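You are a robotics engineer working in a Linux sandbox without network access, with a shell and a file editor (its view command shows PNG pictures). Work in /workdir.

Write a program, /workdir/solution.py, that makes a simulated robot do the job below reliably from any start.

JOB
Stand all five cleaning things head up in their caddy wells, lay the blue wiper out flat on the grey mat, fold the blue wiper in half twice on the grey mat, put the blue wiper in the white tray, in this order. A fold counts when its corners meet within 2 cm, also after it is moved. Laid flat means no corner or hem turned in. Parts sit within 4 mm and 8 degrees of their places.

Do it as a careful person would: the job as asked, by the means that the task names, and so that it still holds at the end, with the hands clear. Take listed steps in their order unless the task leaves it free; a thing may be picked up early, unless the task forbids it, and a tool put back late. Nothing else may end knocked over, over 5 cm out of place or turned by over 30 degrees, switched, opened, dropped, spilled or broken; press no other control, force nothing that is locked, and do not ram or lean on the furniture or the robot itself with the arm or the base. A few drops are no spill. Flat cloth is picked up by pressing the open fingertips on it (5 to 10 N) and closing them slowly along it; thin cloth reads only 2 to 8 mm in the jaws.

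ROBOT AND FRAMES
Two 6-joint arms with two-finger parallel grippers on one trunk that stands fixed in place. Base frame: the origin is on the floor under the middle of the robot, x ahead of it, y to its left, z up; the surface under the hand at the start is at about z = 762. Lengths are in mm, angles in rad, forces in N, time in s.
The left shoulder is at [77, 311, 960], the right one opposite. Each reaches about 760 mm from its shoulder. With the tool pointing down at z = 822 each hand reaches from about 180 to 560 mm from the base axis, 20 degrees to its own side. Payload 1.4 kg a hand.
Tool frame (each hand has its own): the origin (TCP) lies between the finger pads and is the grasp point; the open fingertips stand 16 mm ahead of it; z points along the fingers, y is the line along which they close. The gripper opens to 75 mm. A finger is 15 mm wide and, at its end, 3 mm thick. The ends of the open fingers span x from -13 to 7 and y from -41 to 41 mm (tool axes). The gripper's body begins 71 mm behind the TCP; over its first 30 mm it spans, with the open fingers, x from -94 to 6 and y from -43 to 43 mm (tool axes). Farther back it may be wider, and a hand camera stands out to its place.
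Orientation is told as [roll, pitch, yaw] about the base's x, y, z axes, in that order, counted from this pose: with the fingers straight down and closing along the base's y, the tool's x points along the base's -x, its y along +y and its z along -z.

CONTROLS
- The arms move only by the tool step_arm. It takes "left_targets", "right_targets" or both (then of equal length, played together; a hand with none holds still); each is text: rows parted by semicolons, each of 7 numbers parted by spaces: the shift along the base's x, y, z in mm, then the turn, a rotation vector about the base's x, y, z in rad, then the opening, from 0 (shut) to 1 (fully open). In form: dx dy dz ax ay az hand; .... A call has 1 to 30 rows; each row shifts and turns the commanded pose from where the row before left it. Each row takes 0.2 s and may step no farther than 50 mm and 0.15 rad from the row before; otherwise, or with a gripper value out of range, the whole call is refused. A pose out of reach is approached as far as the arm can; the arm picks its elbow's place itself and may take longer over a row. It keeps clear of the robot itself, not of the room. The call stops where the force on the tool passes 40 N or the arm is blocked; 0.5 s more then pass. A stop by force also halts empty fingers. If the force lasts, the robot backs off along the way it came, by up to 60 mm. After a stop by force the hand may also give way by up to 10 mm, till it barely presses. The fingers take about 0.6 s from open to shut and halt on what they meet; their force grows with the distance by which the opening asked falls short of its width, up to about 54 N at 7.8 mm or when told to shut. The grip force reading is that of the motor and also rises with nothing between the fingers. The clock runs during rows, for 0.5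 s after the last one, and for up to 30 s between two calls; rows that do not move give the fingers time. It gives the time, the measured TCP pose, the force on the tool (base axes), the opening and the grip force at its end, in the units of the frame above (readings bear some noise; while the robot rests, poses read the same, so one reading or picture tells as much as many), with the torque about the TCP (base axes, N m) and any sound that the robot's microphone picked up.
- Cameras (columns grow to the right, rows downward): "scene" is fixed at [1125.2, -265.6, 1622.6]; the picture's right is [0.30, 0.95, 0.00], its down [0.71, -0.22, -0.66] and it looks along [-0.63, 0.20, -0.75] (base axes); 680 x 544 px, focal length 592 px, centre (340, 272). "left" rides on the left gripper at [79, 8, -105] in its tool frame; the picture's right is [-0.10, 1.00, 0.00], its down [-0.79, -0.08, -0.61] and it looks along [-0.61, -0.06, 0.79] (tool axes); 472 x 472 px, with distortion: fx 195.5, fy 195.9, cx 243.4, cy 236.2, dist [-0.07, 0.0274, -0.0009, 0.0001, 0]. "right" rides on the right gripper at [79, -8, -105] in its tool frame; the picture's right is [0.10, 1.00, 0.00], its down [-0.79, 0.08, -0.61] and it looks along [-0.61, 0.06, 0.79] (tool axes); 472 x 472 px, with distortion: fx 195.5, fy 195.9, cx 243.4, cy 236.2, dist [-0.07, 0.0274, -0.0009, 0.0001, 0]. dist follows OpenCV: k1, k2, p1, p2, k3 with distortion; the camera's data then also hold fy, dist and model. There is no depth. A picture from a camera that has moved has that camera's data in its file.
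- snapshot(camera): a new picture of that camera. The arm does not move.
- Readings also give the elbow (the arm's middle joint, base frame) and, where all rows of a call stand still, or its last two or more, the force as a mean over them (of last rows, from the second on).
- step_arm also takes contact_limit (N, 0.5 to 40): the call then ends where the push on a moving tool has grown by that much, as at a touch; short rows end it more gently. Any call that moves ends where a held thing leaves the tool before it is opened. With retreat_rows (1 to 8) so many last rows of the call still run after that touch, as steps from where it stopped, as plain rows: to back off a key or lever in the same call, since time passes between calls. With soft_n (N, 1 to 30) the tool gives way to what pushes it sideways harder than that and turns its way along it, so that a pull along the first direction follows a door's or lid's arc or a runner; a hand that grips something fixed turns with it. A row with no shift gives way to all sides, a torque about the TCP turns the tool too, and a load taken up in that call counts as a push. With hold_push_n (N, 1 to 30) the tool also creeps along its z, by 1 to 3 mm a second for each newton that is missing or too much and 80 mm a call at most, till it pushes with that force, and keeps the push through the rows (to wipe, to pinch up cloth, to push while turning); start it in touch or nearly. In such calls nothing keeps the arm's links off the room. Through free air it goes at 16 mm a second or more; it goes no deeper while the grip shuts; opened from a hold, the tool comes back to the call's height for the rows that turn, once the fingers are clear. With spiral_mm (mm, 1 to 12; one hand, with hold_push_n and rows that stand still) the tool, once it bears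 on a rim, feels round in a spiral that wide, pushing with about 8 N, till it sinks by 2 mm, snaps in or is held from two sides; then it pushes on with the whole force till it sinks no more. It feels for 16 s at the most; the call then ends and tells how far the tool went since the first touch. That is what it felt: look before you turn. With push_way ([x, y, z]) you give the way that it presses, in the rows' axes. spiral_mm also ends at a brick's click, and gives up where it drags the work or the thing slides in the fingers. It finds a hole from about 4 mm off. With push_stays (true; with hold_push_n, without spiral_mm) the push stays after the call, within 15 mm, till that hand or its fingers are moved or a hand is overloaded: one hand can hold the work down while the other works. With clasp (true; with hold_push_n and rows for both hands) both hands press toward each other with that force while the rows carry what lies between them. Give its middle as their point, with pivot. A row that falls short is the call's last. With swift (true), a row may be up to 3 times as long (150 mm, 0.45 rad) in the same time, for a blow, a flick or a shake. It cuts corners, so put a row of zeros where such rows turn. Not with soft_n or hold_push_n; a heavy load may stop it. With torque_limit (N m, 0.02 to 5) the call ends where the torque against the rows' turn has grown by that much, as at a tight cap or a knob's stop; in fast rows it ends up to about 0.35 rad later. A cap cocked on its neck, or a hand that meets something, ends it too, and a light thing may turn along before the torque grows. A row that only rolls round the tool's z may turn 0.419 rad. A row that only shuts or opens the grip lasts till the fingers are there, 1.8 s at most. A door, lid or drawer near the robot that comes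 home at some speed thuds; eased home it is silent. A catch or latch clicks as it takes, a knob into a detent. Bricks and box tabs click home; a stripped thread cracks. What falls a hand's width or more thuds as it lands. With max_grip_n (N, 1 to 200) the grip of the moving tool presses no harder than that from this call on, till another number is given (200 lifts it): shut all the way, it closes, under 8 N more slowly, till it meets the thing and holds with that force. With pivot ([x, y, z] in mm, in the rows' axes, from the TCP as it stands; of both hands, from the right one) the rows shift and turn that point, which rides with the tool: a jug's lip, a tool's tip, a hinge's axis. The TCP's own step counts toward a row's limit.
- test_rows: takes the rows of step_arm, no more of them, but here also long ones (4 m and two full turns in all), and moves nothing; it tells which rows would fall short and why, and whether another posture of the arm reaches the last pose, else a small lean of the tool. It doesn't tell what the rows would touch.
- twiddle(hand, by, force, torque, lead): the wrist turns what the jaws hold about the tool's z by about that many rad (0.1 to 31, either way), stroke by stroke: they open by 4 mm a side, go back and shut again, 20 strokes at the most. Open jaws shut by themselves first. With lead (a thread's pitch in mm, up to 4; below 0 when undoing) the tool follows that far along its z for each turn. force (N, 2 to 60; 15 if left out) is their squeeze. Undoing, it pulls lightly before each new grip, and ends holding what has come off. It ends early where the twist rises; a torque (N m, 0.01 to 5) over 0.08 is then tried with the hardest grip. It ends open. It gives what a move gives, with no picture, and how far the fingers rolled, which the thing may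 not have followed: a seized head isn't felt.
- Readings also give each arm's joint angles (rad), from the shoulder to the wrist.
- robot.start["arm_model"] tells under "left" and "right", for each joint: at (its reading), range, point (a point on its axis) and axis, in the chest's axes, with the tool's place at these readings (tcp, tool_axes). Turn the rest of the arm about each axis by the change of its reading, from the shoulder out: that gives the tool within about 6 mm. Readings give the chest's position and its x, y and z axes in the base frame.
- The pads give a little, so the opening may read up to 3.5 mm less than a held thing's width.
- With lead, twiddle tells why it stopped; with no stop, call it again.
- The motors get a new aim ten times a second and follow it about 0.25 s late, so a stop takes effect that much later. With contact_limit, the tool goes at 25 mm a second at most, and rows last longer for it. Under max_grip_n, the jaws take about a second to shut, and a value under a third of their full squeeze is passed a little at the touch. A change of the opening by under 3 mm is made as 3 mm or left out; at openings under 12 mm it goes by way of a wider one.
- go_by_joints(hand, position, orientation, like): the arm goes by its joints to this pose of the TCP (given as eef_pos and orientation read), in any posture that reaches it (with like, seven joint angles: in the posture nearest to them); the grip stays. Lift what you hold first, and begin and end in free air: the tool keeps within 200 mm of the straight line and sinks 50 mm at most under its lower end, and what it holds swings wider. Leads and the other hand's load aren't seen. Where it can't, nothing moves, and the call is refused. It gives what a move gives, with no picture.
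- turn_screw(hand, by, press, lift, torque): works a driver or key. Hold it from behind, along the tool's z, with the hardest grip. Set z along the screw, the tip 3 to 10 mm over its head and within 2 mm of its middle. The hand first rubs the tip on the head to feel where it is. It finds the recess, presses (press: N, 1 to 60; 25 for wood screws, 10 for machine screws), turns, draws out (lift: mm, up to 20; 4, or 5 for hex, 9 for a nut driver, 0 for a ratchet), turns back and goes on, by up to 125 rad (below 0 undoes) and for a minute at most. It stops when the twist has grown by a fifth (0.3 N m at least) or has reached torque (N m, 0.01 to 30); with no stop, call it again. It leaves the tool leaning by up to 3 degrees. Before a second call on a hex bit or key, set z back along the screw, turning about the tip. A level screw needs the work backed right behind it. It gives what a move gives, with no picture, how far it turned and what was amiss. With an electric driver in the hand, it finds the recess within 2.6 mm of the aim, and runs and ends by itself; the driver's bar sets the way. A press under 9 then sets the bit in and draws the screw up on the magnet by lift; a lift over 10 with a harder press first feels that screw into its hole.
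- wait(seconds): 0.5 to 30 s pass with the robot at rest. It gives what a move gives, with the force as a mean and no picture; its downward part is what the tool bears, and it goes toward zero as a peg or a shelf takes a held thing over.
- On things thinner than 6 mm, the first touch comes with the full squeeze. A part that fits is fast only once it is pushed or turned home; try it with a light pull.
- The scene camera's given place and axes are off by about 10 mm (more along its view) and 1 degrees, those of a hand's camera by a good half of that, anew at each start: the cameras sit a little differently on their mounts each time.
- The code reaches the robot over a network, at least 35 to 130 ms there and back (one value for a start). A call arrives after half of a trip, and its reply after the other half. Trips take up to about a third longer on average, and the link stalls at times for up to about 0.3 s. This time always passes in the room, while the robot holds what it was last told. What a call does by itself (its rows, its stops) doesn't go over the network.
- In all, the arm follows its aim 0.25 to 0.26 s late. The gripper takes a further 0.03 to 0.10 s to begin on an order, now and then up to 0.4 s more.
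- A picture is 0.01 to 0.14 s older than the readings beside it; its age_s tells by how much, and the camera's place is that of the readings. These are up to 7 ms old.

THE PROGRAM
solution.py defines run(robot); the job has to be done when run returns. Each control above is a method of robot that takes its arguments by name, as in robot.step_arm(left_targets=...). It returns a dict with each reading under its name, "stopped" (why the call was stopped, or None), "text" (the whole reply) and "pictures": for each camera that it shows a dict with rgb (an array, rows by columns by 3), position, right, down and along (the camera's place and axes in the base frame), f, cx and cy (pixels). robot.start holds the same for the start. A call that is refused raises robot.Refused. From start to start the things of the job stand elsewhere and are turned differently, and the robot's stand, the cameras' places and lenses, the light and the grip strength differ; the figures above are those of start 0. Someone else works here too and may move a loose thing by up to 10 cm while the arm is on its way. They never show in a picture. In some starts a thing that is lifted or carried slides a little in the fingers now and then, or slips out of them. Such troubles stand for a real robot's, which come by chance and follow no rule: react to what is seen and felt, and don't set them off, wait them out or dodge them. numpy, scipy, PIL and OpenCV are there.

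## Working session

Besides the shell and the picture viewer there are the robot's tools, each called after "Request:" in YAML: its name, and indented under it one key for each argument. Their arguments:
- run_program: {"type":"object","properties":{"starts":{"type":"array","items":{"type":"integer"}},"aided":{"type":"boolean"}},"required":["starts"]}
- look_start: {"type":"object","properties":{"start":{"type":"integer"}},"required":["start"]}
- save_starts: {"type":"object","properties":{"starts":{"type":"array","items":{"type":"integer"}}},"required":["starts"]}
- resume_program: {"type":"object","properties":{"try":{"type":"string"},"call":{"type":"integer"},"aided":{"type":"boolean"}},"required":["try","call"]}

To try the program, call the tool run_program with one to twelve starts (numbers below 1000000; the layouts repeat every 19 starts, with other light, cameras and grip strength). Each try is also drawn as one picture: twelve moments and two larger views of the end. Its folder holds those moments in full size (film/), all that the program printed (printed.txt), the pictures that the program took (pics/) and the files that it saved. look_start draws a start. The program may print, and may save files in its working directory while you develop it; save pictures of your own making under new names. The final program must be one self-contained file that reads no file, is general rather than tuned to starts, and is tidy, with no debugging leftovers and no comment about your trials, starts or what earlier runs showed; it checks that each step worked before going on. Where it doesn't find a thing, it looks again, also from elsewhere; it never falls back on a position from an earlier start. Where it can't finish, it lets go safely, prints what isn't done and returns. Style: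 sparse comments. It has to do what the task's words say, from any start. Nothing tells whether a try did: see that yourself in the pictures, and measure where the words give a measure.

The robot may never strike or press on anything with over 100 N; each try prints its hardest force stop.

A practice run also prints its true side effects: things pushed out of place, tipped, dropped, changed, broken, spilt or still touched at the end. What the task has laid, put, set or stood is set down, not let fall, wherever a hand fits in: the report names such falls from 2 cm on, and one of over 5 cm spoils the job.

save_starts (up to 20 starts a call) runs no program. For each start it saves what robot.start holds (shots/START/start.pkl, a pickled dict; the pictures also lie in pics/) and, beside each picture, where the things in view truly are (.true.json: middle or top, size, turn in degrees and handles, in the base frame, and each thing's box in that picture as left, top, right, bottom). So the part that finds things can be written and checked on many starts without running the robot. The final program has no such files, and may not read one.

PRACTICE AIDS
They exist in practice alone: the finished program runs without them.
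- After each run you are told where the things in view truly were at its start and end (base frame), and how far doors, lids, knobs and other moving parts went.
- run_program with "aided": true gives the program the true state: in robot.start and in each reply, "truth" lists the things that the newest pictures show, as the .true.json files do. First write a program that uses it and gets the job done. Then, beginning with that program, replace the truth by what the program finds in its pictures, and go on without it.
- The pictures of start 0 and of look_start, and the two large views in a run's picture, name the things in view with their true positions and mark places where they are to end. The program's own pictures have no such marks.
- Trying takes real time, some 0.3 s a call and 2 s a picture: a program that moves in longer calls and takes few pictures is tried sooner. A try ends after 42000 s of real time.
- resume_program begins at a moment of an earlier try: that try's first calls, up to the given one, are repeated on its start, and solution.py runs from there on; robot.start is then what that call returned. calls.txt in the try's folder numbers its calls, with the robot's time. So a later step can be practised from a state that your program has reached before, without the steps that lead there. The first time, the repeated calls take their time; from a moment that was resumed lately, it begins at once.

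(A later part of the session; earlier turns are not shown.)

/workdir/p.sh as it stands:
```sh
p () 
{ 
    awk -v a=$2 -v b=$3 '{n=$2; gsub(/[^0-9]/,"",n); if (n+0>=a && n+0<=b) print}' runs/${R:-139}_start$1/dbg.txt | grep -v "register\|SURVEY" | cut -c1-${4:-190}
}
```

```bash
cd /workdir && sed -n 1,330p src/cloth.py
```

```text
SIDE, HOOK = 294.0, vec(440, -150, MAT_TOP + 480)
PATIENCE = 4200.0
# The fingertips close along `out`; with a share of 1 only the finger on that side travels.
Pinch = namedtuple("Pinch", "point out width share force tilt", defaults=(0.0, 8.5, 0.0))


def upright(yaw):
    return tool_pose((0, 0, 0), yaw)


def yaw_of(T):
    return bearing(level(T[:3, 1])) - np.pi / 2


def easiest(arm, point, width=0, force=3):
    """The pinch that asks the least of the wrist."""
    return Pinch(point, np.cross(Z, unit(level(point - arm.chain.base))), width, 0.0, force)


class Wiper:
    """Handles the blue wiper and lays it out flat."""

    def __init__(self, rig):
        self.rig, self.left, self.right = rig, rig.left, rig.right
        self.mat = rig.mat.pose[:3, 3]
        self.sideways = dict.fromkeys((self.right, self.left), -np.pi / 2)
        self.sheet, self.holds, self.doubled, self.layered, self.way = None, {}, False, False, 0
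        self.random, self.doubt, self.snags, self.curl = np.random.default_rng(0), 0, 0, 0

    def survey(self, z=MAT_TOP):
        self.rig.park()
        STATE["tag"] = "survey"  #DBG
        return self.glance(z)

    def glance(self, z):
        self.sheet = Sheet(self.rig.look("scene"), [body for name, body in self.rig.solids.items() if name != "tray"], z)
        report(self)  #DBG
        return self.sheet

    def stances(self, arm, pinch, facing, spare=8):
        """Ways for this hand to make the pinch, best first: cost and the poses above, at and after it."""
        found = []
        yaws = bearing(pinch.out) + vec(-1, 1) * np.pi / 2
        for yaw in yaws if facing is None else yaws[np.cos(yaws - facing) > 0]:
            for lean in (0, 0.1, -0.1, 0.2, -0.2, 0.3, -0.3, 0.4, -0.4, 0.5, 0.6, 0.7):
                T = at_tip(pinch.point, rot(pinch.tilt * np.cross(Z, pinch.out)) @ tool_pose((0, 0, 0), yaw, lean, yaw)[:3, :3])
                poses = np.array([shifted(T, 65 * Z), T, shifted(T, -pinch.out * pinch.share * pinch.width / 2)])
                if (arm.reaches(poses, spare / 100).all() and arm.reaches(push := arm.pushing(T, -pinch.force * Z), (spare - 8) / 300)
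                        and room(arm.balls(poses, pinch.width), self.rig.solids.values()).min() > spare and told_room(arm, [push]) > 14 + spare):
                    found.append((abs(lean) + 0.1 * abs(arm.joints_for(T)[5]), poses))
        return sorted(found, key=lambda stance: stance[0])

    def choose(self, pinches, yaws=None, spare=8):
        options = [[(cost, arm, poses) for cost, poses in self.stances(arm, pinch, (yaws or {}).get(arm), spare)] for arm, pinch in pinches.items()]
        holding = [arm.balls([arm.aim]) for arm in self.holds if arm not in pinches]
        for choice in sorted(itertools.product(*options), key=lambda choice: sum(option[0] for option in choice)):
            balls = [arm.balls(poses, 45) for _, arm, poses in choice] + holding
            if len(balls) == 1 or apart(*balls).min() > 2 * spare:
                return {arm: poses for _, arm, poses in choice}
        return None

    def make_way(self, arm, goal, berth):
        other = self.rig.other(arm)
        if apart(arm.balls([goal], 75), other.balls([other.aim])).min() < berth:
            self.rig.park(other)

    def approach(self, aim, arms, yaws):
        """Brings the hands over the places that aim(sheet) names, and corrects these by a look from there."""
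        rig, wanted = self.rig, lambda: {arm: pinch for arm, pinch in aim(self.sheet).items() if arm in arms}
        for arm in rig.arms.values():
            if arm not in arms and arm not in self.holds:
                rig.park(arm)
        pinches = wanted()
        poses = self.choose(pinches, yaws) or self.choose(pinches, yaws, 3)
        for _ in range(3):
            if not poses:
                raise Trouble("the hands can't get at the blue wiper")
            if len(poses) > 1:
                self.make_way(self.right, poses[self.right][0], 15)
            for arm, pinch in pinches.items():
                rig.travel(arm, poses[arm][0], pinch.width / 75)
            STATE["tag"] = "hover"  #DBG
            for arm, pinch in pinches.items():
                self.sheet.refine(rig.learn(arm), pinch.point)
            planned, pinches = pinches, wanted()
            log("refined", [pinches[arm].point - planned[arm].point for arm in pinches])  #DBG
            yaws = {arm: yaw_of(poses[arm][1]) for arm in poses}
            poses = self.choose(pinches, yaws) or self.choose(pinches, yaws, 3)
            if poses and all(norm(pinches[arm].point - planned[arm].point) < 25 for arm in pinches):
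                return pinches, poses
        raise Trouble("the blue wiper isn't where it was seen")

    def bedded(self, pinch, attempt):
        """The pinch, tilted so that both fingers bear where the mat's edge runs between them, and varied with each attempt."""
        inner, outer = (int(self.on_mat([pinch.point + way * pinch.width / 2 * pinch.out])) for way in (-1, 1))
        tilt = (inner - outer) * (0.035 + 0.03 * attempt) or (0, 0.04, -0.04)[attempt]
        return pinch._replace(width=max(pinch.width, 34 + 8 * attempt), force=pinch.force + attempt, tilt=tilt)

    def take(self, aim, yaws=None):
        arms = list(aim(self.sheet))
        for attempt in range(3):
            self.pinch(*self.approach(lambda sheet: {arm: self.bedded(pinch, attempt) for arm, pinch in aim(sheet).items()}, arms, yaws))
            arms = [arm for arm in arms if arm.gap < 0.5]
            if not arms:
                return
            for arm in arms:
                log("NOTE MISSED", arm.side, attempt, self.holds[arm][0].tilt)  #DBG
                del self.holds[arm]
        raise Trouble("the fingers don't get hold of the blue wiper")

    def lower(self, goals, height=12):
        """Comes down to just over the poses; gives how far each hand has to aim aside to get there."""
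        above = {arm: shifted(goal, height * Z) for arm, goal in goals.items()}
        self.rig.move(above, 20)
        self.rig.settle(above, 2.0, 2)
        return {arm: level(tip_of(arm.aim) - tip_of(above[arm])) for arm in goals}

    def pinch(self, pinches, poses):
        """Presses the fingertips on the cloth and closes them along it, so that it rises between them."""
        rig, lags = self.rig, self.lower({arm: poses[arm][1] for arm in poses})
        # Rows without any shift would wait for the fingers.
        pushes = {arm: [shifted(arm.pushing(T, -pinch.force * Z), lags[arm] - k % 2 * 0.2 * Z)
                        for k, T in enumerate([poses[arm][1], *between(*poses[arm][1:], 7)])] for arm, pinch in pinches.items()}
        rig.move({arm: [shifted(poses[arm][1], lags[arm]), pushes[arm][0]] for arm in poses}, 8)
        STATE["tag"] = "pressed"; [log("pressed", arm.side, arm.tip - pinches[arm].point, arm.force) for arm in poses]  #DBG
        for rows in (7, 4, 2):
            closing = {arm: np.linspace(arm.opening, 0, rows + 1)[1:] for arm in poses}
            if rig.play({arm: path[-rows:] for arm, path in pushes.items()}, closing):
                break
        self.holds.update({arm: (pinches[arm], poses[arm][2]) for arm in poses})
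        rig.grip({arm: 0.0 for arm in poses}, 3 if any(arm.opening for arm in poses) else 1)
        rig.move({arm: shifted(poses[arm][2], 25 * Z) for arm in poses}, 12)
        STATE["tag"] = "lifted"; [(self.rig.look(arm.side), log("lifted", arm.side, "GAP", arm.gap)) for arm in poses]  #DBG

    def check_holds(self):
        if any(arm.gap < 0.5 for arm in self.holds):
            raise Trouble("the fingers don't hold the blue wiper")

    def route(self, goals, speed=20, about=None, starts=None):
        return {arm: leaned(arm, path, about) for arm, path in self.rig.plan(goals, speed, starts).items()}

    def carry(self, goals, speed=20, about=None):
        rig, paths = self.rig, self.route(goals, speed, about)
        if not rig.allows(paths, -4):
            raise Trouble("there is no room to carry the blue wiper")
        for _ in range(5):
            finished = rig.play(paths)
            self.check_holds()
            misses = np.max([np.linalg.norm(tip_of(path) - tip_of(arm.aim), axis=1) for arm, path in paths.items()], 0)
            if finished or not rig.reply["stopped"] and misses[-1] < 22:
                return
            if max(norm(arm.force) for arm in paths) > 25:
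                break
            # Rows that the robot can't reach are left out.
            done = min(misses.argmin() + (0 if rig.reply["stopped"] else 2), len(misses) - 1)
            paths = {arm: path[done:] for arm, path in paths.items()}
        raise Trouble("the arms were stopped with the blue wiper")

    def first_allowed(self, options, about, margin):
        """The first of these lists of poses that the arms can follow."""
        for goals in options:
            starts = {arm: poses[0] for arm, poses in goals.items()}
            routes = (self.route(goals, speed, about, starts) for speed in (45, 18))
            if all(self.rig.allows(paths, margin) and min(itertools.starmap(told_room, paths.items())) > margin + 14 for paths in routes):
                return goals
        raise Trouble("there is no room to lay the blue wiper down")

    def unpinch(self):
        """Opens the fingers along the surface, which draws the pleat between them flat again."""
        rig, paths, openings = self.rig, {}, {}
        for arm in self.holds:
            pinch, taken = self.holds[arm]
            out = unit(level(arm.aim[:3, :3] @ taken[:3, :3].T @ pinch.out))
            down = shifted(arm.aim, (pinch.point[2] - tip_of(arm.aim)[2]) * Z)
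            pushes = [arm.pushing(shifted(down, out * pinch.share * pinch.width * k / 16), -4 * Z) for k in (0, 0, *range(9))]
            paths[arm] = leaned(arm, [down, *pushes], Y, 0)
            openings[arm] = np.r_[0, 0, 0, np.linspace(0, pinch.width / 75, 9)]
        if not rig.play(paths, openings) and max(arm.gap for arm in paths) < 15:
            rig.play(paths, openings)
        STATE["tag"] = "opened"; [rig.look(arm.side) for arm in paths]  #DBG
        self.withdraw(*paths)

    def withdraw(self, *arms):
        openings = {arm: np.maximum(arm.opening, (0, 0, 0.3, 0.6)) for arm in arms}
        self.rig.play({arm: leaned(arm, between(arm.aim, shifted(arm.aim, 60 * Z), 4)) for arm in arms}, openings)
        for arm in arms:
            del self.holds[arm]

    def trail_out(self, arm):
        """Lays the hanging wiper down at full length, which leaves its lowest corner bare."""
        def path(ahead, first, last):
            spots = ((0, first, np.clip(arm.tip[2] - MAT_TOP, 250, 350)), (0, first + 10, 240), (-20, last - 50, 45), (-30, last, 12))
            return {arm: [arm.aim] + [at_tip(self.place(x + ahead, y * arm.sign) + z * Z, upright(0)) for x, y, z in spots]}

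        options = itertools.starmap(path, itertools.product((0, 50), (-120, -80, -30, 30), (150, 110, 60)))
        self.carry(self.first_allowed(options, None, -3), 18)

    def let_go(self):
        """Clears one hand away and leaves the wiper to the other, which lays it down over the mat."""
        rig = self.rig
        first, last = sorted(rig.arms.values(), key=lambda arm: (arm in self.holds, arm.gap > 0.5, -arm.sign))
        for arm in (first, last):
            if arm in self.holds:
                with suppress(Trouble):
                    if arm is last and arm.gap > 0.5 and arm.tip[2] > MAT_TOP + 40:
                        self.trail_out(arm)
                rig.grip({arm: 0.5}, 3)
                del self.holds[arm]
                with suppress(Trouble):
                    rig.play(self.route({arm: shifted(arm.aim, vec(0, 30 * arm.sign, 50))}, 15))
            with suppress(Trouble):
                rig.park(arm)

    def tighten(self, expected, about):
        """Moves the hands apart until the cloth between them is taut; gives their distance."""
        for _ in range(14):
            way = unit(level(self.left.tip - self.right.tip))
            self.carry({arm: shifted(arm.aim, way * arm.sign * 8) for arm in self.holds}, about=about)
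            span = norm(self.left.tip - self.right.tip)
            if norm(tip_of(self.left.aim) - tip_of(self.right.aim)) - span > (14 if span > expected else 26):
                break
        log("span %.0f" % span, self.left.force, self.right.force)  #DBG
        return span

    def along_edge(self, sheet, corner, turn):
        """A pinch on the edge, a little way counter-clockwise from a corner; a narrow, light one takes the top layer alone."""
        along = unit(sheet.ring[(corner.index + 45) % len(sheet.ring)] - corner.point)
        inward = np.cross(Z, along)
        point = sheet.edge_point(corner.point + 75 * along, -inward) + (16 + 18 * abs(turn)) * inward
        return Pinch(point, rot(turn * Z) @ -along, *((34, 0.0, 6.5) if self.layered else (54,)))

    def anywhere(self, arm):
        """A pinch on the part of the wiper that is nearest to this arm."""
        spots = sorted(0.6 * self.sheet.ring[::15] + 0.4 * self.sheet.middle, key=lambda spot: norm(spot - arm.chain.base))
        for spot in spots:
            pinch = easiest(arm, spot, 40, 7)
            if self.choose({arm: pinch}):
                return {arm: pinch}
        raise Trouble(f"the {arm.side} hand can't get at the blue wiper")

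    def hang_up(self):
        """Lifts the wiper high with the right hand, by its edge, so that no corner is crushed."""
        arm, side = self.right, Y + self.layered * X
        tips = sorted(self.sheet.corners, key=lambda corner: 25 * corner.angle - corner.point @ side + self.random.normal(0, self.doubt))
        # The broad sides of the fingers face away from the heap, or they would clamp its folds.
        facing = lambda pinch: {arm: bearing(np.cross(Z, pinch.out))}

        def handy(sheet, point, leeway):
            pinch = lambda turn: self.along_edge(sheet, sheet.corner_near(point), turn)
            able = lambda turn: all(self.choose({arm: pinch(turn + more)}, facing(pinch(turn))) for more in {-leeway, leeway})
            return next(map(pinch, filter(able, (0, -0.2, 0.2, -0.4, 0.4, -0.6, -0.8))), None)

        tip, first = next(((tip, pinch) for tip in tips if (pinch := handy(self.sheet, tip.point, 0.12))), (None, None))
        judge(self, "drag", tip.point if tip else self.sheet.middle)  #DBG
        if tip and self.snags % 4 < 3:
            self.take(lambda sheet: {arm: handy(sheet, tip.point, 0) or first}, facing(first))
        else:
            nearest = self.anywhere(arm)
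            self.take(lambda sheet: nearest)
        halfway = at_tip((arm.tip + HOOK) / 2 + 80 * Z, upright(wrap(yaw_of(arm.aim)) / 2))
        self.carry({arm: [shifted(arm.aim, 100 * Z), halfway, at_tip(HOOK, upright(-0.5))]}, 30)

    def hanging(self, view, centre):
        """The hanging wiper's picture, cast on an upright plane through this point; and that plane's level axis."""
        across = unit(np.cross(centre - view.eye, Z))
        heights, runs = np.arange(MAT_TOP + 40, HOOK[2] - 40, 2.0), np.arange(-130, 131, 2.0)
        grid = level(centre) + heights[:, None, None] * Z + runs[:, None] * across
        labels, count = ndimage.label(view.evidence(grid, "wiper")[0] > 0.5)
        if not count:
            raise Trouble("the hanging wiper isn't in sight")
        return grid[labels == 1 + np.bincount(labels.ravel())[1:].argmax()], across

    def lowest(self, views, guess):
        """Where the views' rays through the wiper's lowest point meet."""
        rays = []
        for view in views:
            points = self.hanging(view, guess)[0]
            rays.append(unit(points[points[:, 2] < points[:, 2].min() + 5].mean(0) - view.eye))
        asides = [np.eye(3) - np.outer(ray, ray) for ray in rays]
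        return np.linalg.solve(sum(asides) + 0.003 * np.eye(3), sum(aside @ view.eye for aside, view in zip(asides, views)) + 0.003 * guess)

    def section(self, views, point):
        """The middle, the length and the heading of the wiper's level section near this point."""
        axes, ends = [], []
        for view in views:
            points, across = self.hanging(view, point)
            runs = (points[np.abs(points[:, 2] - point[2]) < 4] - point) @ across
            if not len(runs):
                raise Trouble("the hanging wiper isn't in sight")
            axes.append(across[:2])
            ends.append((runs.min(), runs.max()))
        middle = np.linalg.lstsq(np.r_[axes, 0.2 * np.eye(2)], np.r_[np.mean(ends, 1), 0, 0], rcond=None)[0]
        widths = np.ptp(ends, axis=1)
        chords = [(length, way) for length in range(50, 101, 10) for way in np.arange(-2.7, 0.35, 0.1)]
        length, way = min(chords, key=lambda chord: norm(np.hypot(chord[0] * (axes @ heading(chord[1])[:2]), 22) - widths) + abs(chord[0] - 75) / 5)
        log("NOTE section", widths.round(), middle.round(), length, round(way, 1))  #DBG
        return point + vec(*middle, 0), length, way

    def catch(self):
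        """Takes the hanging wiper in the left hand, by its edge just above the lowest corner."""
        rig, arm, views, tip = self.rig, self.left, [], HOOK - 300 * Z
        facing = lambda point, way, back: at_tip(point - back * heading(way), tool_pose((0, 0, 0), way, 1.4, way)[:3, :3])
        STATE["tag"] = "air"  #DBG
        for way in (-1.7, -0.5, -1.1):
            rig.travel(arm, facing(vec(*tip[:2], min(tip[2] + 60, HOOK[2] - 190)), way, 125), 1.0)
            rig.wait(0.5)
            views.append(rig.look(arm.side))
            tip = self.lowest(views, tip)
        rig.look("scene"); log("NOTE tip", (tip - HOOK).round(), arm.side, (own_corners(rig) - tip).round().astype(int).tolist())  #DBG
        self.layered = HOOK[2] - tip[2] < 270
        if HOOK[2] - tip[2] < 255:
            raise Trouble("the blue wiper hangs folded")
        middle, length, way = self.section(views, tip + 48 * Z)
        edge = middle - (length / 2 - 20) * heading(way)
        way = np.clip(way, -1.7, -0.6)
        rig.travel(arm, facing(edge, way, 70))
        rig.settle({arm: facing(edge, way, 70)}, 3, 1)
        rig.move({arm: shifted(arm.aim, 70 * heading(way))}, 14)
        rig.look(arm.side)  #DBG
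        rig.grip({arm: 0.0}, 6)
        rig.look("scene"); log("NOTE caught", arm.gap, (own_corners(rig) - arm.tip).round().astype(int).tolist())  #DBG
        if arm.gap > 0.5:
            self.holds[arm] = None
        return arm in self.holds

    def offer(self):
        """Turns the hanging wiper until the left hand catches it."""
        for spin in (-0.5, 0.5, -1.3, 1.3):
            self.carry({self.right: at_tip(HOOK, upright(spin))}, 30)
            if self.catch():
```

```bash
cd /workdir && sed -n 330,640p src/cloth.py
```

```text
            if self.catch():
                return
            self.rig.play(self.route({self.left: shifted(self.left.aim, -110 * self.left.aim[:3, 2])}))
        raise Trouble("the left hand doesn't catch the blue wiper")

    def lay(self, way, yaws):
        """Hangs the wiper taut between the hands and draws it down on the mat, going ahead (1) or back (-1)."""
        def poses(spots, span):
            splays = [np.interp(spot[2] - MAT_TOP, (40, 250), (0, 0.25)) for spot in spots]
            return {arm: [at_tip(spot + arm.sign * span / 2 * Y, rot(-arm.sign * splay * X) @ upright(yaws[arm])[:3, :3])
                          for spot, splay in zip(spots, splays)] for arm in yaws}

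        span, middle = norm(self.left.tip - self.right.tip), vec(400, self.mat[1] - 15, MAT_TOP)
        rises = (poses([middle + vec(dx, 0, z), middle + 320 * Z], span) for z in (200, 120) for dx in (0, 50, -50))
        rise = self.first_allowed(({arm: [arm.aim, shifted(arm.aim, 50 * Z), *path] for arm, path in rise.items()} for rise in rises), Y, 0)
        self.carry(rise, 25, Y)
        span = self.tighten(SIDE - 82, Y)
        STATE["tag"] = "hang"; self.rig.look("scene")  #DBG
        shifts = ((0, 0), (15, 0), (-15, 0), (0, -15), (30, 0), (-30, 0), (-15, -25), (15, -25), (0, -50))
        steps = lambda drag: ((SIDE + drag, SIDE + 2), (SIDE + drag - 70, SIDE - 26), (drag - 10, 45), (drag - 45, 20), (0, 6))
        lays = self.first_allowed((poses([self.place(dx, dy) + vec(way * (SIDE / 2 - 10 - back), 0, z) for back, z in steps(drag)], span)
                                   for drag in (100, 80, 60) for dx, dy in shifts), Y, 5)
        self.carry(lays, about=Y)
        STATE["tag"] = "down"; self.rig.look("scene")  #DBG

    def place(self, dx=0, dy=0):
        """Where on the mat the wiper is to lie: within easy reach, and away from the caddy."""
        caddy = self.rig.solids["caddy"]
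        crowded = caddy.gap(self.mat + np.outer(np.linspace(-150, 150, 7), X) + vec(0, SIDE / 2, 10)).min() < 110
        return self.mat + vec(np.clip(430 - self.mat[0], -15, 15) + dx, (-28 if crowded else np.clip(-self.mat[1], -12, 12)) + dy, 0)

    def pair(self, first, second):
        """Pinches at two points that close along the line between them."""
        right, left = sorted((first, second), key=lambda point: point[1])
        share = np.clip((norm(left - right) - 165) / 45, 0, 1)
        return {self.right: Pinch(right, unit(right - left), 45, share), self.left: Pinch(left, unit(left - right), 45, share)}

    def at_hem(self, sheet, first, second):
        """Pinches on the edge between two corners, which follow each other counter-clockwise."""
        first, second = (sheet.corner_near(point).point for point in (first, second))
        along = unit(second - first)
        edges = [sheet.edge_point(point, np.cross(along, Z)) for point in (first + 31 * along, second - 31 * along)]
        return self.pair(*(edge + 11 * np.cross(Z, along) for edge in edges))

    def hems(self):
        """Pairs of corners that may be the ends of a clean hem, the likeliest first."""
        sheet, found = self.sheet, []
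        for a, b in itertools.permutations(sheet.corners, 2):
            along, edge = b.point - a.point, sheet.stretch(a.index, b.index)
            bulge = np.cross(edge - a.point, unit(along))[:, 2]
            if 230 < norm(along) < SIDE + 30 and len(edge) * sheet.CELL < 1.5 * norm(along) and abs(unit(along)[1]) > 0.4:
                cost = (abs(norm(along) - SIDE) / 40 + np.abs(np.r_[bulge[:30], bulge[-30:]]).max() / 15 + np.ptp(bulge) / 70
                        + sum(max(0, abs(corner.angle - 1.55) - 0.15) for corner in (a, b)) * 2 + 0.1 * (along[1] < 0) + 0.7 * (along[1] * self.way > 0))
                if self.doubled:
                    # The crease lies nearest, and a true corner has trailed farthest.
                    cost += (sheet.ring[:, 0].max() - max(a.point[0], b.point[0])) / 40 + 0.8 * (along[0] > 30) + 3 * (along[1] < 0)
                found.append((cost, a.point, b.point))
        return sorted(found, key=lambda hem: hem[0])

    def on_mat(self, points=None, margin=0):
        return (np.abs(apply(inv(self.rig.mat.pose), self.sheet.ring if points is None else points)[:, :2]) < MAT_HALF - margin).all()

    def nearer_first(self, point):
        return sorted(self.rig.arms.values(), key=lambda arm: -arm.sign * point[1])

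    def examine(self, corners):
        """Improves the outline round these corners by a close look at each."""
        rig = self.rig
        for corner in sorted(corners, key=lambda corner: -corner[0]):
            arm = self.nearer_first(corner)[0]
            far = corner[0] > self.sheet.middle[0]
            goals = (leaned(arm, at_tip(corner + vec(-20 if far else 75, 0, z), upright(0)))[0] for z in (60, 100, 140))
            goal = next((goal for goal in goals if room(arm.balls([goal], 75), rig.solids.values()).min() > 12), None)
            if goal is not None:
                self.make_way(arm, goal, 60)
                rig.travel(arm, goal, 1.0)
                STATE["tag"] = "examine"  #DBG
                self.sheet.refine(rig.learn(arm), corner, 130)

    def stance(self, pinch, arms):
        return next(((arm, stances[0][1]) for arm in arms if (stances := self.stances(arm, pinch, None))), (None, None))

    def iron(self, corner, out, reach):
        """Pins the cloth with one finger, sweeps a turned-up corner outward with the other and presses it down."""
        rig, width, tilt = self.rig, min(75, reach - 6), 0.15
        pinch = Pinch(corner - (reach - width / 2 - 9) * out, out, width, 1 + 18 / width, 4, -tilt)
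        arm, poses = self.stance(pinch, self.nearer_first(corner))
        if not arm:
            return
        _, end, begin = poses
        rig.park(rig.other(arm))
        rig.travel(arm, leaned(arm, shifted(begin, 65 * Z))[0], 0.0)
        STATE["tag"] = "hover"; rig.look(arm.side)  #DBG
        lag = self.lower({arm: begin}, 25)[arm]
        swept = shifted(end, width / 2 * tilt * Z)
        flat = at_tip(tip_of(end), rot((tilt + 0.03) * np.cross(Z, out)) @ end[:3, :3])
        pushes = [arm.pushing(T, -pinch.force * Z) for T in [begin, begin, *between(begin, swept, 8), *between(swept, flat, 3), flat, flat]]
        path = np.array([shifted(T, lag) for T in [*between(shifted(begin, 25 * Z), begin, 3), *pushes]])
        rig.play({arm: leaned(arm, path, Y, 0.02)}, {arm: np.r_[[0] * 4, np.linspace(0, 1, 9), [1] * 5] * width / 75})
        STATE["tag"] = "opened"; rig.look(arm.side); log("ironed", arm.tip - tip_of(flat), arm.force)  #DBG
        rig.play(self.route({arm: shifted(arm.aim, 65 * Z)}, 15))

    def press(self, poses):
        """Sets shut fingers lightly down on the wiper."""
        for arm in poses:
            self.rig.travel(arm, poses[arm][0], 0.0)
        downs = {arm: poses[arm][1] for arm in poses}
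        lags = self.lower(downs)
        self.rig.move({arm: [shifted(T, lags[arm]), shifted(arm.pushing(T, -3 * Z), lags[arm])] for arm, T in downs.items()}, 8)

    def smooth(self, done):
        """Strokes two corners apart that lie too near each other, which draws a ripple out; gives their numbers."""
        rig, corners = self.rig, self.sheet.quad()
        spots = corners + 50 * unit(self.sheet.middle - corners)
        lacks = [(SIDE * np.sqrt(2 - (i - j) % 2) - norm(corners[i] - corners[j]), i, j)
                 for i, j in itertools.permutations(range(4), 2) if i // 2 <= j // 2 and {i, j} not in done]
        for lack, i, j in sorted(lacks, reverse=True):
            if lack > 15 and (poses := self.choose({self.right: easiest(self.right, spots[i]), self.left: easiest(self.left, spots[j])})):
                stroke = min(lack / 2 + 18, 32) * unit(spots[j] - spots[i])
                with suppress(Trouble):
                    downs = {arm: poses[arm][1] for arm in poses}
                    paths = self.route({arm: shifted(T, arm.sign * stroke) for arm, T in downs.items()}, 5, starts=downs)
                    if rig.clearance(paths, 0).min() > 5:
                        rig.park()
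                        self.press(poses)
                        STATE["tag"] = "smooth"; before = {arm: arm.tip for arm in poses}  #DBG
                        rig.play({arm: [arm.pushing(T, -4 * Z) for T in path] for arm, path in paths.items()})
                        log("NOTE smooth", i, j, round(lack), [round((arm.tip - before[arm]) @ unit(stroke)) for arm in poses], *[arm.force for arm in poses])  #DBG
                        rig.play(self.route({arm: shifted(arm.pose, 50 * Z) for arm in poses}, 12))
                        return {i, j}
        return None

    def flaws(self):
        """How far the spread wiper is from flat in size and along its hems; how blunt the corners are, which curl and which are turned in."""
        sheet = self.sheet
        corners = lambda: (sheet.misfit(SIDE, SIDE)[2], [sheet.corner_near(corner).angle for corner in sheet.quad()])
        from_afar = corners()
        self.examine(sheet.quad())
        blunt, angles = np.stack([from_afar, corners()], 1)
        size, stray, _ = sheet.misfit(SIDE, SIDE)
        log("NOTE flaws", round(size), round(stray), *blunt.round(), angles.sum(0), "true", miss_of(self))  #DBG
        # A near corner that stands up looks whole from beyond, but blunt from close by.
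        standing = (2 * blunt[1] - blunt[0]) * (1, 0, 0, 1)
        turned = (angles.sum(0) > 4.1) & (blunt.min(0) > 7) | (blunt.min(0) > 13) | (standing > 30)
        if standing.max() > 10:
            self.curl = np.sign(standing[3] - standing[0])
        return size, stray, blunt.max(0), turned | (standing > 8.5) | (blunt.max(0) >= 10) & (blunt.min(0) >= 5), turned

    def across(self, sheet, share):
        """Pinches on the left and right hems, this share of the way from the near corners to the far ones."""
        corners, pinches = sheet.quad(), {}
        for arm, near, far in ((self.right, *corners[:2]), (self.left, *corners[:1:-1])):
            along = unit(far - near)
            out = arm.sign * np.cross(Z, along)
            point = sheet.edge_point(near + share * (far - near), out) - 20 * out
            pinches[arm] = Pinch(point, heading(max(bearing(along), bearing(point - arm.chain.base) - 0.45)), 42)
        return pinches

    def abreast(self, yaws, spots, span, leans=(0, 0, 0)):
        """Poses with the hands to the left and right of these spots, tilted ahead as they near the level z = 0."""
        def held(arm, spot):
            tilt, lean = np.interp(spot[2], (30, 120), (0.7, 0)), np.interp(spot[2], (8, 40), (leans[arm.sign], leans[0]))
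            return at_tip(spot + arm.sign * span / 2 * Y, rot(-tilt * Y) @ tool_pose((0, 0, 0), yaws[arm], lean, -arm.sign * np.pi / 2)[:3, :3])

        return {arm: [held(arm, spot) for spot in spots] for arm in yaws}

    def lay_doubled(self, yaws, drop, ends=None):
        """Draws the hanging wiper taut and lays it down toward the robot, doubled along the line between the hands."""
        def lay(leans, drag, end, aside):
            steps = ((drop + drag, drop + 7), (drop + drag - 80, drop - 21), (drag - 35, 40), (drag - 70, 20), (0, 8))
            spots = np.array([vec(back, 0, z) for back, z in steps])
            if slanting:
                # A corner hangs beyond each hand: the left one is trailed out sideways, the right one is kept off the mat.
                spots += [(0, 20, 0), (0, 20, 0), (0, 20, 25), (0, -5, 15), (0, -40, 3)]
            spots[0, 1] += aside
            paths = self.abreast(yaws, spots, span, leans)
            paths[self.right] = [shifted(T, slanting * z * Z) for T, z in zip(paths[self.right], (0, 0, 25, 40, 52))]
            return {arm: end @ [*path, shifted(path[-1], vec(0, 45 * arm.sign, 7))] for arm, path in paths.items()}

        def hangs_free(drag, end, aside):
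            edge = apply(end, np.array([(drop + drag - back, aside + np.sign(aside) * (SIDE / 2 - back), 20) for back in (0, 30)]))
            return not aside or min(solid.gap(edge).min() for solid in self.rig.solids.values()) > 3

        slanting = yaws is not self.sideways
        about = None if slanting else X
        span = self.tighten(SIDE - 42, about) + 5
        STATE["tag"] = "hang"; self.rig.look("scene")  #DBG
        if ends is None:
            x, y = max(self.mat[0] - 170, 315), min(self.place()[1], self.mat[1] - np.clip(self.mat[1] / 2, -12, 42))
            ends = [pose((x + dx, y + dy, MAT_TOP)) for dx in (0, 15, 30, 50) for dy in (0, 15, -10, 30, -30, 55, -55)]
        # A curled near corner would be tucked under, unless the hem comes down moving away from that side.
        asides = [self.curl * aside for aside in (80, 60, 40) if self.curl and not slanting] + [0]
        ways = ((drag, end, aside) for aside in asides for drag in (110, 95, 80, 60) for end in ends)
        # How far both hands lean inward in the air, where it makes the layers billow, and the left and the right one at the end.
        leanings = [(0, 0, 0)] if slanting else [(0, 0, 0.3), (0.1, 0.3, 0.3)]
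        paths = self.first_allowed((lay(leans, *way) for way in ways if hangs_free(*way) for leans in leanings), about, 4)
        log("NOTE brush", self.curl, (tip_of(paths[self.right][0]) - tip_of(paths[self.right][4])).round(), -paths[self.left][0][1, 2].round(1))  #DBG
        self.carry({arm: path[:-1] for arm, path in paths.items()}, 18, about)
        STATE["tag"] = "down"; self.rig.look("scene")  #DBG

    def slip_off(self, *arms):
        """Draws the fingers sideways off the crease."""
        left = unit(level(self.left.tip - self.right.tip))
        paths = self.route({arm: [arm.aim, shifted(arm.aim, 45 * arm.sign * left + 7 * Z)] for arm in arms}, 8)
        self.rig.play(paths, {arm: max(0.2, arm.opening) for arm in arms})
        self.withdraw(*arms)
        self.doubled, self.way = not self.holds, 0

    def lift_ridge(self, share):
        self.take(lambda sheet: self.across(sheet, share), self.sideways)
        x, y, _ = (self.left.tip + self.right.tip) / 2
        middle = vec(x, min(y, 45), MAT_TOP + share * SIDE + 10)
        self.carry(self.abreast(self.sideways, [middle], norm(self.left.tip - self.right.tip)), about=X)

    def lay_slanting(self):
        """Doubles the wiper along a line beside its diagonal, which leaves one whole hem bare."""
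        left, right = self.left, self.right
        yaws = {right: -1.2, left: -np.pi / 2}
        self.hang_up()
        self.offer()
        self.carry(self.abreast(yaws, [vec(440, self.mat[1] / 2 - 20, MAT_TOP + 290)], norm(left.tip - right.tip) - 20))
        self.lay_doubled(yaws, 243)
        self.rig.grip({right: 0.5}, 4)
        self.slip_off(right, left)

    def lay_square(self, limit):
        """Lays the wiper out by its best hem, if there is one that the hands can get at."""
        log("NOTE hems", [round(float(h[0]), 1) for h in self.hems()[:3]])  #DBG
        yaws = {self.right: 0.0, self.left: 0.0}
        for cost, first, second in self.hems():
            if cost < limit and self.choose(self.at_hem(self.sheet, first, second), yaws):
                judge(self, "hem", first, second)  #DBG
                self.take(lambda sheet: self.at_hem(sheet, first, second), yaws)
                self.doubled, self.way = False, np.sign(second[1] - first[1])
                self.lay(self.way, yaws)
                self.unpinch()
                return True
        return False

    def tidy(self):
        """Strokes out ripples and irons curled corners; tells whether the wiper then lies flat, and whether a corner stays turned in."""
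        stroked, ironed, self.curl = [], False, 0
        while True:
            size, stray, blunt, curled, turned = self.flaws()
            if len(stroked) < 3 and blunt.max() < 27 and (pair := self.smooth(stroked)):
                stroked.append(pair)
            elif curled.any() and size < 24 and not ironed:
                ironed = True
                for corner, depth in zip(self.sheet.quad()[curled], blunt[curled]):
                    with suppress(Trouble):
                        self.iron(corner, unit(corner - self.sheet.middle), np.clip(2 * depth + 15, 52, 81))
            else:
                return size < 18 and stray < 9 and not turned.any() and self.on_mat(), turned.any() and size < 24 and stray < 30
            self.survey()

    def turn_over(self, share):
        """Brings the underside up, so that what was tucked under can be ironed."""
        self.lift_ridge(share)
        self.lay_doubled(self.sideways, share * SIDE - 15)
        self.slip_off(self.right, self.left)
        self.survey()
        corners = self.sheet.quad()
        self.examine(corners[1:3])
        for k, blunt in zip((1, 2), self.sheet.misfit(SIDE, share * SIDE)[2][1:3]):
            log("NOTE turned", k, round(blunt))  #DBG
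            if blunt > 9:
                out = unit(unit(corners[k] - corners[k - 1]) + unit(corners[k] - corners[k + 1]))
                self.iron(corners[k], out, np.clip(2 * blunt + 15, 52, 81))
        self.survey()
        self.lay_square(6)

    def spread(self):
        lays = self.doubt = self.snags = 0
        for left in range(40, -1, -1):
            late()  #DBG
            try:
                sheet = self.survey()
                checkpoint(self.rig, "spread", doubled=self.doubled, layered=self.layered, stage=0)  #DBG
                flat, turned = self.tidy() if max(sheet.misfit(SIDE, SIDE)[:2]) < 40 else (False, False)
                if flat:
                    return
                if not left or self.rig.reply["t"] > PATIENCE:
                    break
                lays += 1
                shares = [share for share in (0.69, 0.64, 0.57) if turned and self.choose(self.across(self.sheet, share), self.sideways)]
                if lays < 6 and shares:
                    self.turn_over(shares[0])
                elif lays > 4 or sheet.area < (0.4 if self.doubled else 0.75) * SIDE ** 2 or not self.lay_square(2.6):
                    lays = 0
                    self.lay_slanting()
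                self.snags = 0
            except Trouble as trouble:  #DBG
                log("TROUBLE", trouble, why())  #DBG
                """  #DBG
            except Trouble:
                """  #DBG
                self.doubled &= not self.holds
                self.let_go()
                lays, self.snags = lays + 2 * bool(lays), self.snags + 1
            self.doubt = 40 * (1 + self.snags // 2)
        raise Trouble("the blue wiper could not be laid flat")
```

```bash
cd /workdir; cat src/debug.py | cut -c1-200; cat src/exp_b.py
```

```text
import pickle, sys, os, base64, zlib
np.set_printoptions(precision=1, suppress=True, linewidth=200)
LOG = []
STATE = {}
def log(*a):
    with open("dbg.txt", "a") as f:
        print("[%.0f #%d]" % (STATE["rig"].reply.get("t", 0), STATE["rig"].robot.n) if "rig" in STATE else "", *a, file=f)
class Spy:
    def __init__(s, robot):
        s.r = robot; s.start = robot.start; s.Refused = robot.Refused; s.truth = robot.start.get("truth"); s.n = 0
    def __getattr__(s, name):
        f = getattr(s.r, name)
        def call(**k):
            r = f(**k); s.n += 1
            if name == "snapshot": s.truth = r.get("truth")
            return r
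        return call
def record(rig, view, picture):
    STATE["rig"] = rig
    view.number = rig.robot.n
    LOG.append(dict(n=rig.robot.n, cam=view.name, view=view, lens={k: v for k, v in picture.items() if k != "rgb"}, gain=rig.gains[view.name].copy(),
                    truth=rig.robot.truth, tools={s: a.pose for s, a in rig.arms.items()}, gaps={s: a.gap for s, a in rig.arms.items()},
                    joints={s: a.joints for s, a in rig.arms.items()}, t=rig.reply.get("t"), tag=STATE.get("tag")))
    for e in LOG[-12:-11]:
        if "view" in e: e["pose"] = e.pop("view").pose
def dump(rig, **more):
    out = [{**{k: v for k, v in e.items() if k != "view"}, **({"pose": e["view"].pose} if "view" in e else {})} for e in LOG]
    arms = {s: dict(error=a.error, doubt=a.doubt, mount=a.mount, tips=[t[:2] for t in a.tips], sightings=a.sightings) for s, a in rig.arms.items()}
    start = {k: v for k, v in rig.robot.start.items() if k != "pictures"}
    pickle.dump(dict(log=out, arms=arms, mat=rig.mat.pose if rig.mat else None, scene=rig.scene_pose, start=start, gains=rig.gains, **more), open("log.pkl", "wb"))
def truth(rig, name):
    return next((t for t in rig.robot.truth or [] if name in t["name"]), None)
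def checkpoint(rig, name, **more):
    """Saves what a resumed run needs."""
    st = STATE.get("start") or rig.robot.start
    start = {k: v for k, v in st.items() if k not in ("pictures", "text")}
    start["pictures"] = {c: {**p, "rgb": np.zeros((4, 4, 3), np.uint8)} for c, p in st["pictures"].items()}
    arms = {s: dict(error=a.error, doubt=a.doubt, sightings=a.sightings, tips=[t[:2] for t in a.tips], opening=a.opening, command=a.command) for s, a in rig.arms.items()}
    pickle.dump(dict(n=rig.robot.n, t=rig.reply.get('t', 0), start=start, arms=arms, mat=rig.mat.pose, scene=rig.scene_pose, gains=rig.gains, solids={n: b.pose for n, b in rig.solids.items()}, more=mo
def restore(robot):
    Ds = [pickle.loads(zlib.decompress(base64.b64decode(r))) for r in RESUME]
    D = min(Ds, key=lambda D: sum(norm(np.array(D['start']['arm_model'][s]['tcp']) * 0 + D['arms'][s]['command'][:3, 3] - robot.start[s + '_eef_pos']) for s in SIDES) + 10 * abs(D.get('t', 0) - robot.
    spy = Spy(robot); now = spy.start; spy.start = STATE["start"] = D["start"]; spy.n = D["n"]
    rig = Rig(spy); STATE["rig"] = rig
    rig.mat, rig.scene_pose, rig.gains = Body(MAT, D["mat"]), D["scene"], D["gains"]
    rig.solids = {n: Body({**SHAPES, 'caddy': CADDY, 'tray': TRAY, 'rest': REST}[n], T) for n, T in D.get('solids', {}).items()}
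    rig.note(now)
    for s, a in rig.arms.items():
        a.__dict__.update(D["arms"][s]); v = View(D["start"]["pictures"][s]); a.tips = [(*t, v.pixels) for t in a.tips]
    return rig, D["more"]
def fixed(rig, p):
    c = np.array(next(t for t in rig.robot.start['truth'] if t['name'] == 'grey mat')['top']); c[2] = MAT_TOP
    return apply(rig.mat.pose @ inv(pose(c)), p)
def own_corners(rig):
    t = truth(rig, 'blue wiper')
    return t and fixed(rig, np.array(t['own_corners']))
def report(w):
    t = truth(w.rig, 'blue wiper'); S = w.sheet
    if not t: return log('SURVEY area %.2f' % (S.area / SIDE ** 2), np.hstack(S.misfit(SIDE, SIDE)).round())
    c = STATE['own'] = own_corners(w.rig); d = np.linalg.norm(c[:, None] - c, axis=2); q = S.quad()
    log('SURVEY open', t['lies_open'], 'area %.2f' % (S.area / SIDE ** 2), 'misfit', np.hstack(S.misfit(SIDE, SIDE)).round(), 'quad', np.linalg.norm(q - np.roll(q, 1, 0), axis=1).round(),
        'D', d[np.triu_indices(4, 1)].round(), 'z', (c[:, 2] - MAT_TOP).round(), 'top', t['top_z'])
def miss_of(w):
    if 'own' not in STATE: return ''
    return np.linalg.norm(w.sheet.quad()[:, None] - STATE['own'], axis=2).min(1).round()
def pairs(w, tag):
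    c = own_corners(w.rig)
    if c is None: return log('PAIRS', tag, 'unseen')
    d = np.linalg.norm(c[:, None] - c, axis=2)[np.triu_indices(4, 1)]; e = np.linalg.norm((c[:, None] - c)[..., :2], axis=2)[np.triu_indices(4, 1)]
    log('PAIRS', tag, d[d < 100].round(), 'xy', e[d < 100].round(), 'rel', (c - vec(*c[0, :2], MAT_TOP)).round().astype(int).tolist())
def judge(w, what, *points):
    LOG[-1].setdefault('marks', []).extend(points)
    if 'own' in STATE:
        d = np.linalg.norm((np.array(points)[:, None] - STATE['own'])[..., :2], axis=2); log('CHOICE', what, d.argmin(1), d.min(1).round())
def why():
    if 'asked' not in STATE: return ''
    rig, paths, o = STATE['asked']; b = {a: a.balls(np.array(paths[a]) if a in paths else [a.aim], o.get('gap')) for a in rig.arms.values()}; out = []
    for a, p in paths.items():
        q = a.joints_for(np.array(p)); m = a.chain.margin(q); j = np.minimum(q - a.chain.range[:, 0] - vec(0, 0, .25, 0, .1, 0), a.chain.range[:, 1] - q)[m.argmin()].argmin()
        near = min((room(b[a], [s]).min(), n) for n, s in rig.solids.items())
        out.append('%s reach %.2f %d/%d j%d beam %.0f room %.0f %s' % (a.side[0], m.min(), m.argmin(), len(m), j, room(b[a], []).min(), *near))
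    return '; '.join(out) + ' apart %.0f' % apart(*b.values()).min()
RESUME = None
def compare(rig, tag, name, b, *more):
    t = truth(rig, name)
    if b is None: return log(tag, name, 'NONE')
    LOG[-1].setdefault('bodies', {})[name] = b.pose
    d = '' if not t else '%s tilt %.0f/%.0f' % (apply(b.pose, t['size'][2] / 2 * Z) - fixed(rig, np.array(t['centre'])), np.degrees(np.arccos(b.pose[2, 2])), t['tilt'])
    log(tag, name.split()[-1][:3], 's%.2f f%.0f u%.2f' % (b.share, b.found, b.support), d, *more)
def seats(rig):
    T = {}
    for e in LOG[-6:]: T.update({t['name']: t for t in e['truth'] or []})
    if 'cleaning caddy' not in T: return
    c = T['cleaning caddy']; C = pose(c['centre'], rot(np.radians(c['yaw']) * Z)); out = []
    for n in SHAPES:
        t = next((t for k, t in T.items() if n in k), None)
        out.append(n.split()[1][:3] + (' ?' if not t else ' %s t%.0f' % ((apply(inv(C), t['centre']) - vec(WELLS[n][0], 0, t['size'][2] / 2 - 18)).round().astype(int).tolist(), t['tilt'])))
    log('SEATS', *out)
def trace(rig, arm, rows, o):
    with open('trace.txt', 'a') as f:
        q = arm.chain.inverse(arm.command)
        print('#%d %.1f %s n%d' % (rig.robot.n, rig.reply['t'], arm.side[0], len(rows)), 'd', np.sum(rows, 0)[:3], 'lag', (arm.command - arm.reading)[:3, 3], 'q', np.degrees(q - arm.joints).round(2).t
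CAP, CYCLE = 1500, 0
class Late(Exception): pass
def late():
    if STATE["rig"].reply["t"] > CAP: raise Late
def run(robot):
    rig, more = restore(robot); w = Folder(rig); w.__dict__.update(more)
    def show(tag):
        STATE["tag"] = "film"; rig.wait(1.0); rig.look("left"); rig.look("scene"); c = own_corners(rig)
        log("NOTE", tag, [(p - (w.left.tip if p[1] > c[:, 1].mean() else w.right.tip)).round().astype(int).tolist() for p in c], round(norm(w.left.tip - w.right.tip)))
    def hold(lean, tilt, span):
        w.carry({arm: at_tip(middle + arm.sign * span / 2 * Y, rot(-tilt * Y) @ tool_pose((0, 0, 0), -np.pi / 2, lean, -arm.sign * np.pi / 2)[:3, :3]) for arm in w.holds})
    try:
        w.survey(); w.examine(w.sheet.quad())
        w.take(lambda sheet: w.across(sheet, 0.507), w.sideways)
        x, y, _ = (w.left.tip + w.right.tip) / 2
        middle = vec(x, min(y, 45), MAT_TOP + 160); s0 = norm(w.left.tip - w.right.tip)
        hold(0, 0, s0); show("slack")
        span = w.tighten(SIDE - 42) + 5
        for lean, tilt in ((0, 0), (-0.15, 0), (0, 0.7), (0, 0), (0.3, 0)):
            try: hold(lean, tilt, span); show((lean, tilt))
            except Trouble as t: log("TROUBLE", t, why())
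    except Trouble as t: log("TROUBLE", t, why())
    dump(rig)
```

```bash
cd /workdir && grep -h "no room for the left" runs/14[2]_*/dbg.txt runs/139_*/dbg.txt runs/138_*/dbg.txt | cut -c1-200; source p.sh; R=142 p 192 238 256 200; R=142 p 195 221 240 200;  R=142 p 196 314 330 200; R=142 p 190 726 742 200; grep -c "NOTE anchor" runs/142_*/dbg.txt
```

```text
[1315 #740] TROUBLE there is no room for the left arm l reach 0.14 20/21 j4 beam 159 room 140 alcohol dispenser apart 228
[455 #253] TROUBLE there is no room for the left arm l reach 0.15 20/21 j4 beam 159 room 140 alcohol dispenser apart 229
[405 #237] TROUBLE there is no room for the left arm l reach 0.14 19/20 j4 beam 158 room 140 alcohol dispenser apart 228
[585 #327] TROUBLE there is no room for the left arm l reach 0.23 20/21 j4 beam 159 room 140 alcohol dispenser apart 229
[1385 #777] TROUBLE there is no room for the left arm l reach 0.23 20/21 j4 beam 159 room 140 alcohol dispenser apart 229
[1080 #632] TROUBLE there is no room for the left arm l reach 0.19 20/21 j4 beam 158 room 140 alcohol dispenser apart 229
[1020 #574] TROUBLE there is no room for the left arm l reach 0.13 20/21 j4 beam 158 room 140 alcohol dispenser apart 229
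[416 #238] CHOICE drag [1] [65.]
[421 #240] refined [array([18.9, 18.2,  0. ])]
[423 #242] refined [array([11.1, -4.3,  0. ])]
[426 #244] pressed right [-0.3  2.2  2.3] [0.1 1.3 9.8]
[441 #248] lifted right GAP 1.9
[455 #253] TROUBLE there is no room for the left arm l reach 0.15 20/21 j4 beam 159 room 140 alcohol dispenser apart 229
[371 #221] CHOICE drag [3] [10.]
[377 #223] refined [array([ 3.7, 10.5,  0. ])]
[382 #227] pressed right [ 0.2 -0.3 -0.2] [-0.2 -0.1  9.4]
[388 #231] lifted right GAP 2.0
[405 #237] TROUBLE there is no room for the left arm l reach 0.14 19/20 j4 beam 158 room 140 alcohol dispenser apart 228
[552 #314] CHOICE drag [0] [2.]
[557 #316] refined [array([-3.3,  0.3,  0. ])]
[560 #318] pressed right [ 1.6 -0.1  2.8] [-1.1  0.7  7.7]
[570 #322] lifted right GAP 2.0
[585 #327] TROUBLE there is no room for the left arm l reach 0.23 20/21 j4 beam 159 room 140 alcohol dispenser apart 229
[1285 #726] CHOICE drag [3] [44.]
[1290 #728] refined [array([7.2, 8.7, 0. ])]
[1294 #731] pressed right [-0.2  1.4 -1.2] [ 0.2 -0.3  6.5]
[1300 #735] lifted right GAP 1.6
[1315 #740] TROUBLE there is no room for the left arm l reach 0.14 20/21 j4 beam 159 room 140 alcohol dispenser apart 228
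runs/142_start188/dbg.txt:0
runs/142_start189/dbg.txt:0
runs/142_start190/dbg.txt:3
runs/142_start191/dbg.txt:0
runs/142_start192/dbg.txt:1
runs/142_start193/dbg.txt:0
runs/142_start194/dbg.txt:2
runs/142_start195/dbg.txt:0
runs/142_start196/dbg.txt:5
runs/142_start197/dbg.txt:0
runs/142_start198/dbg.txt:0
runs/142_start199/dbg.txt:0
```

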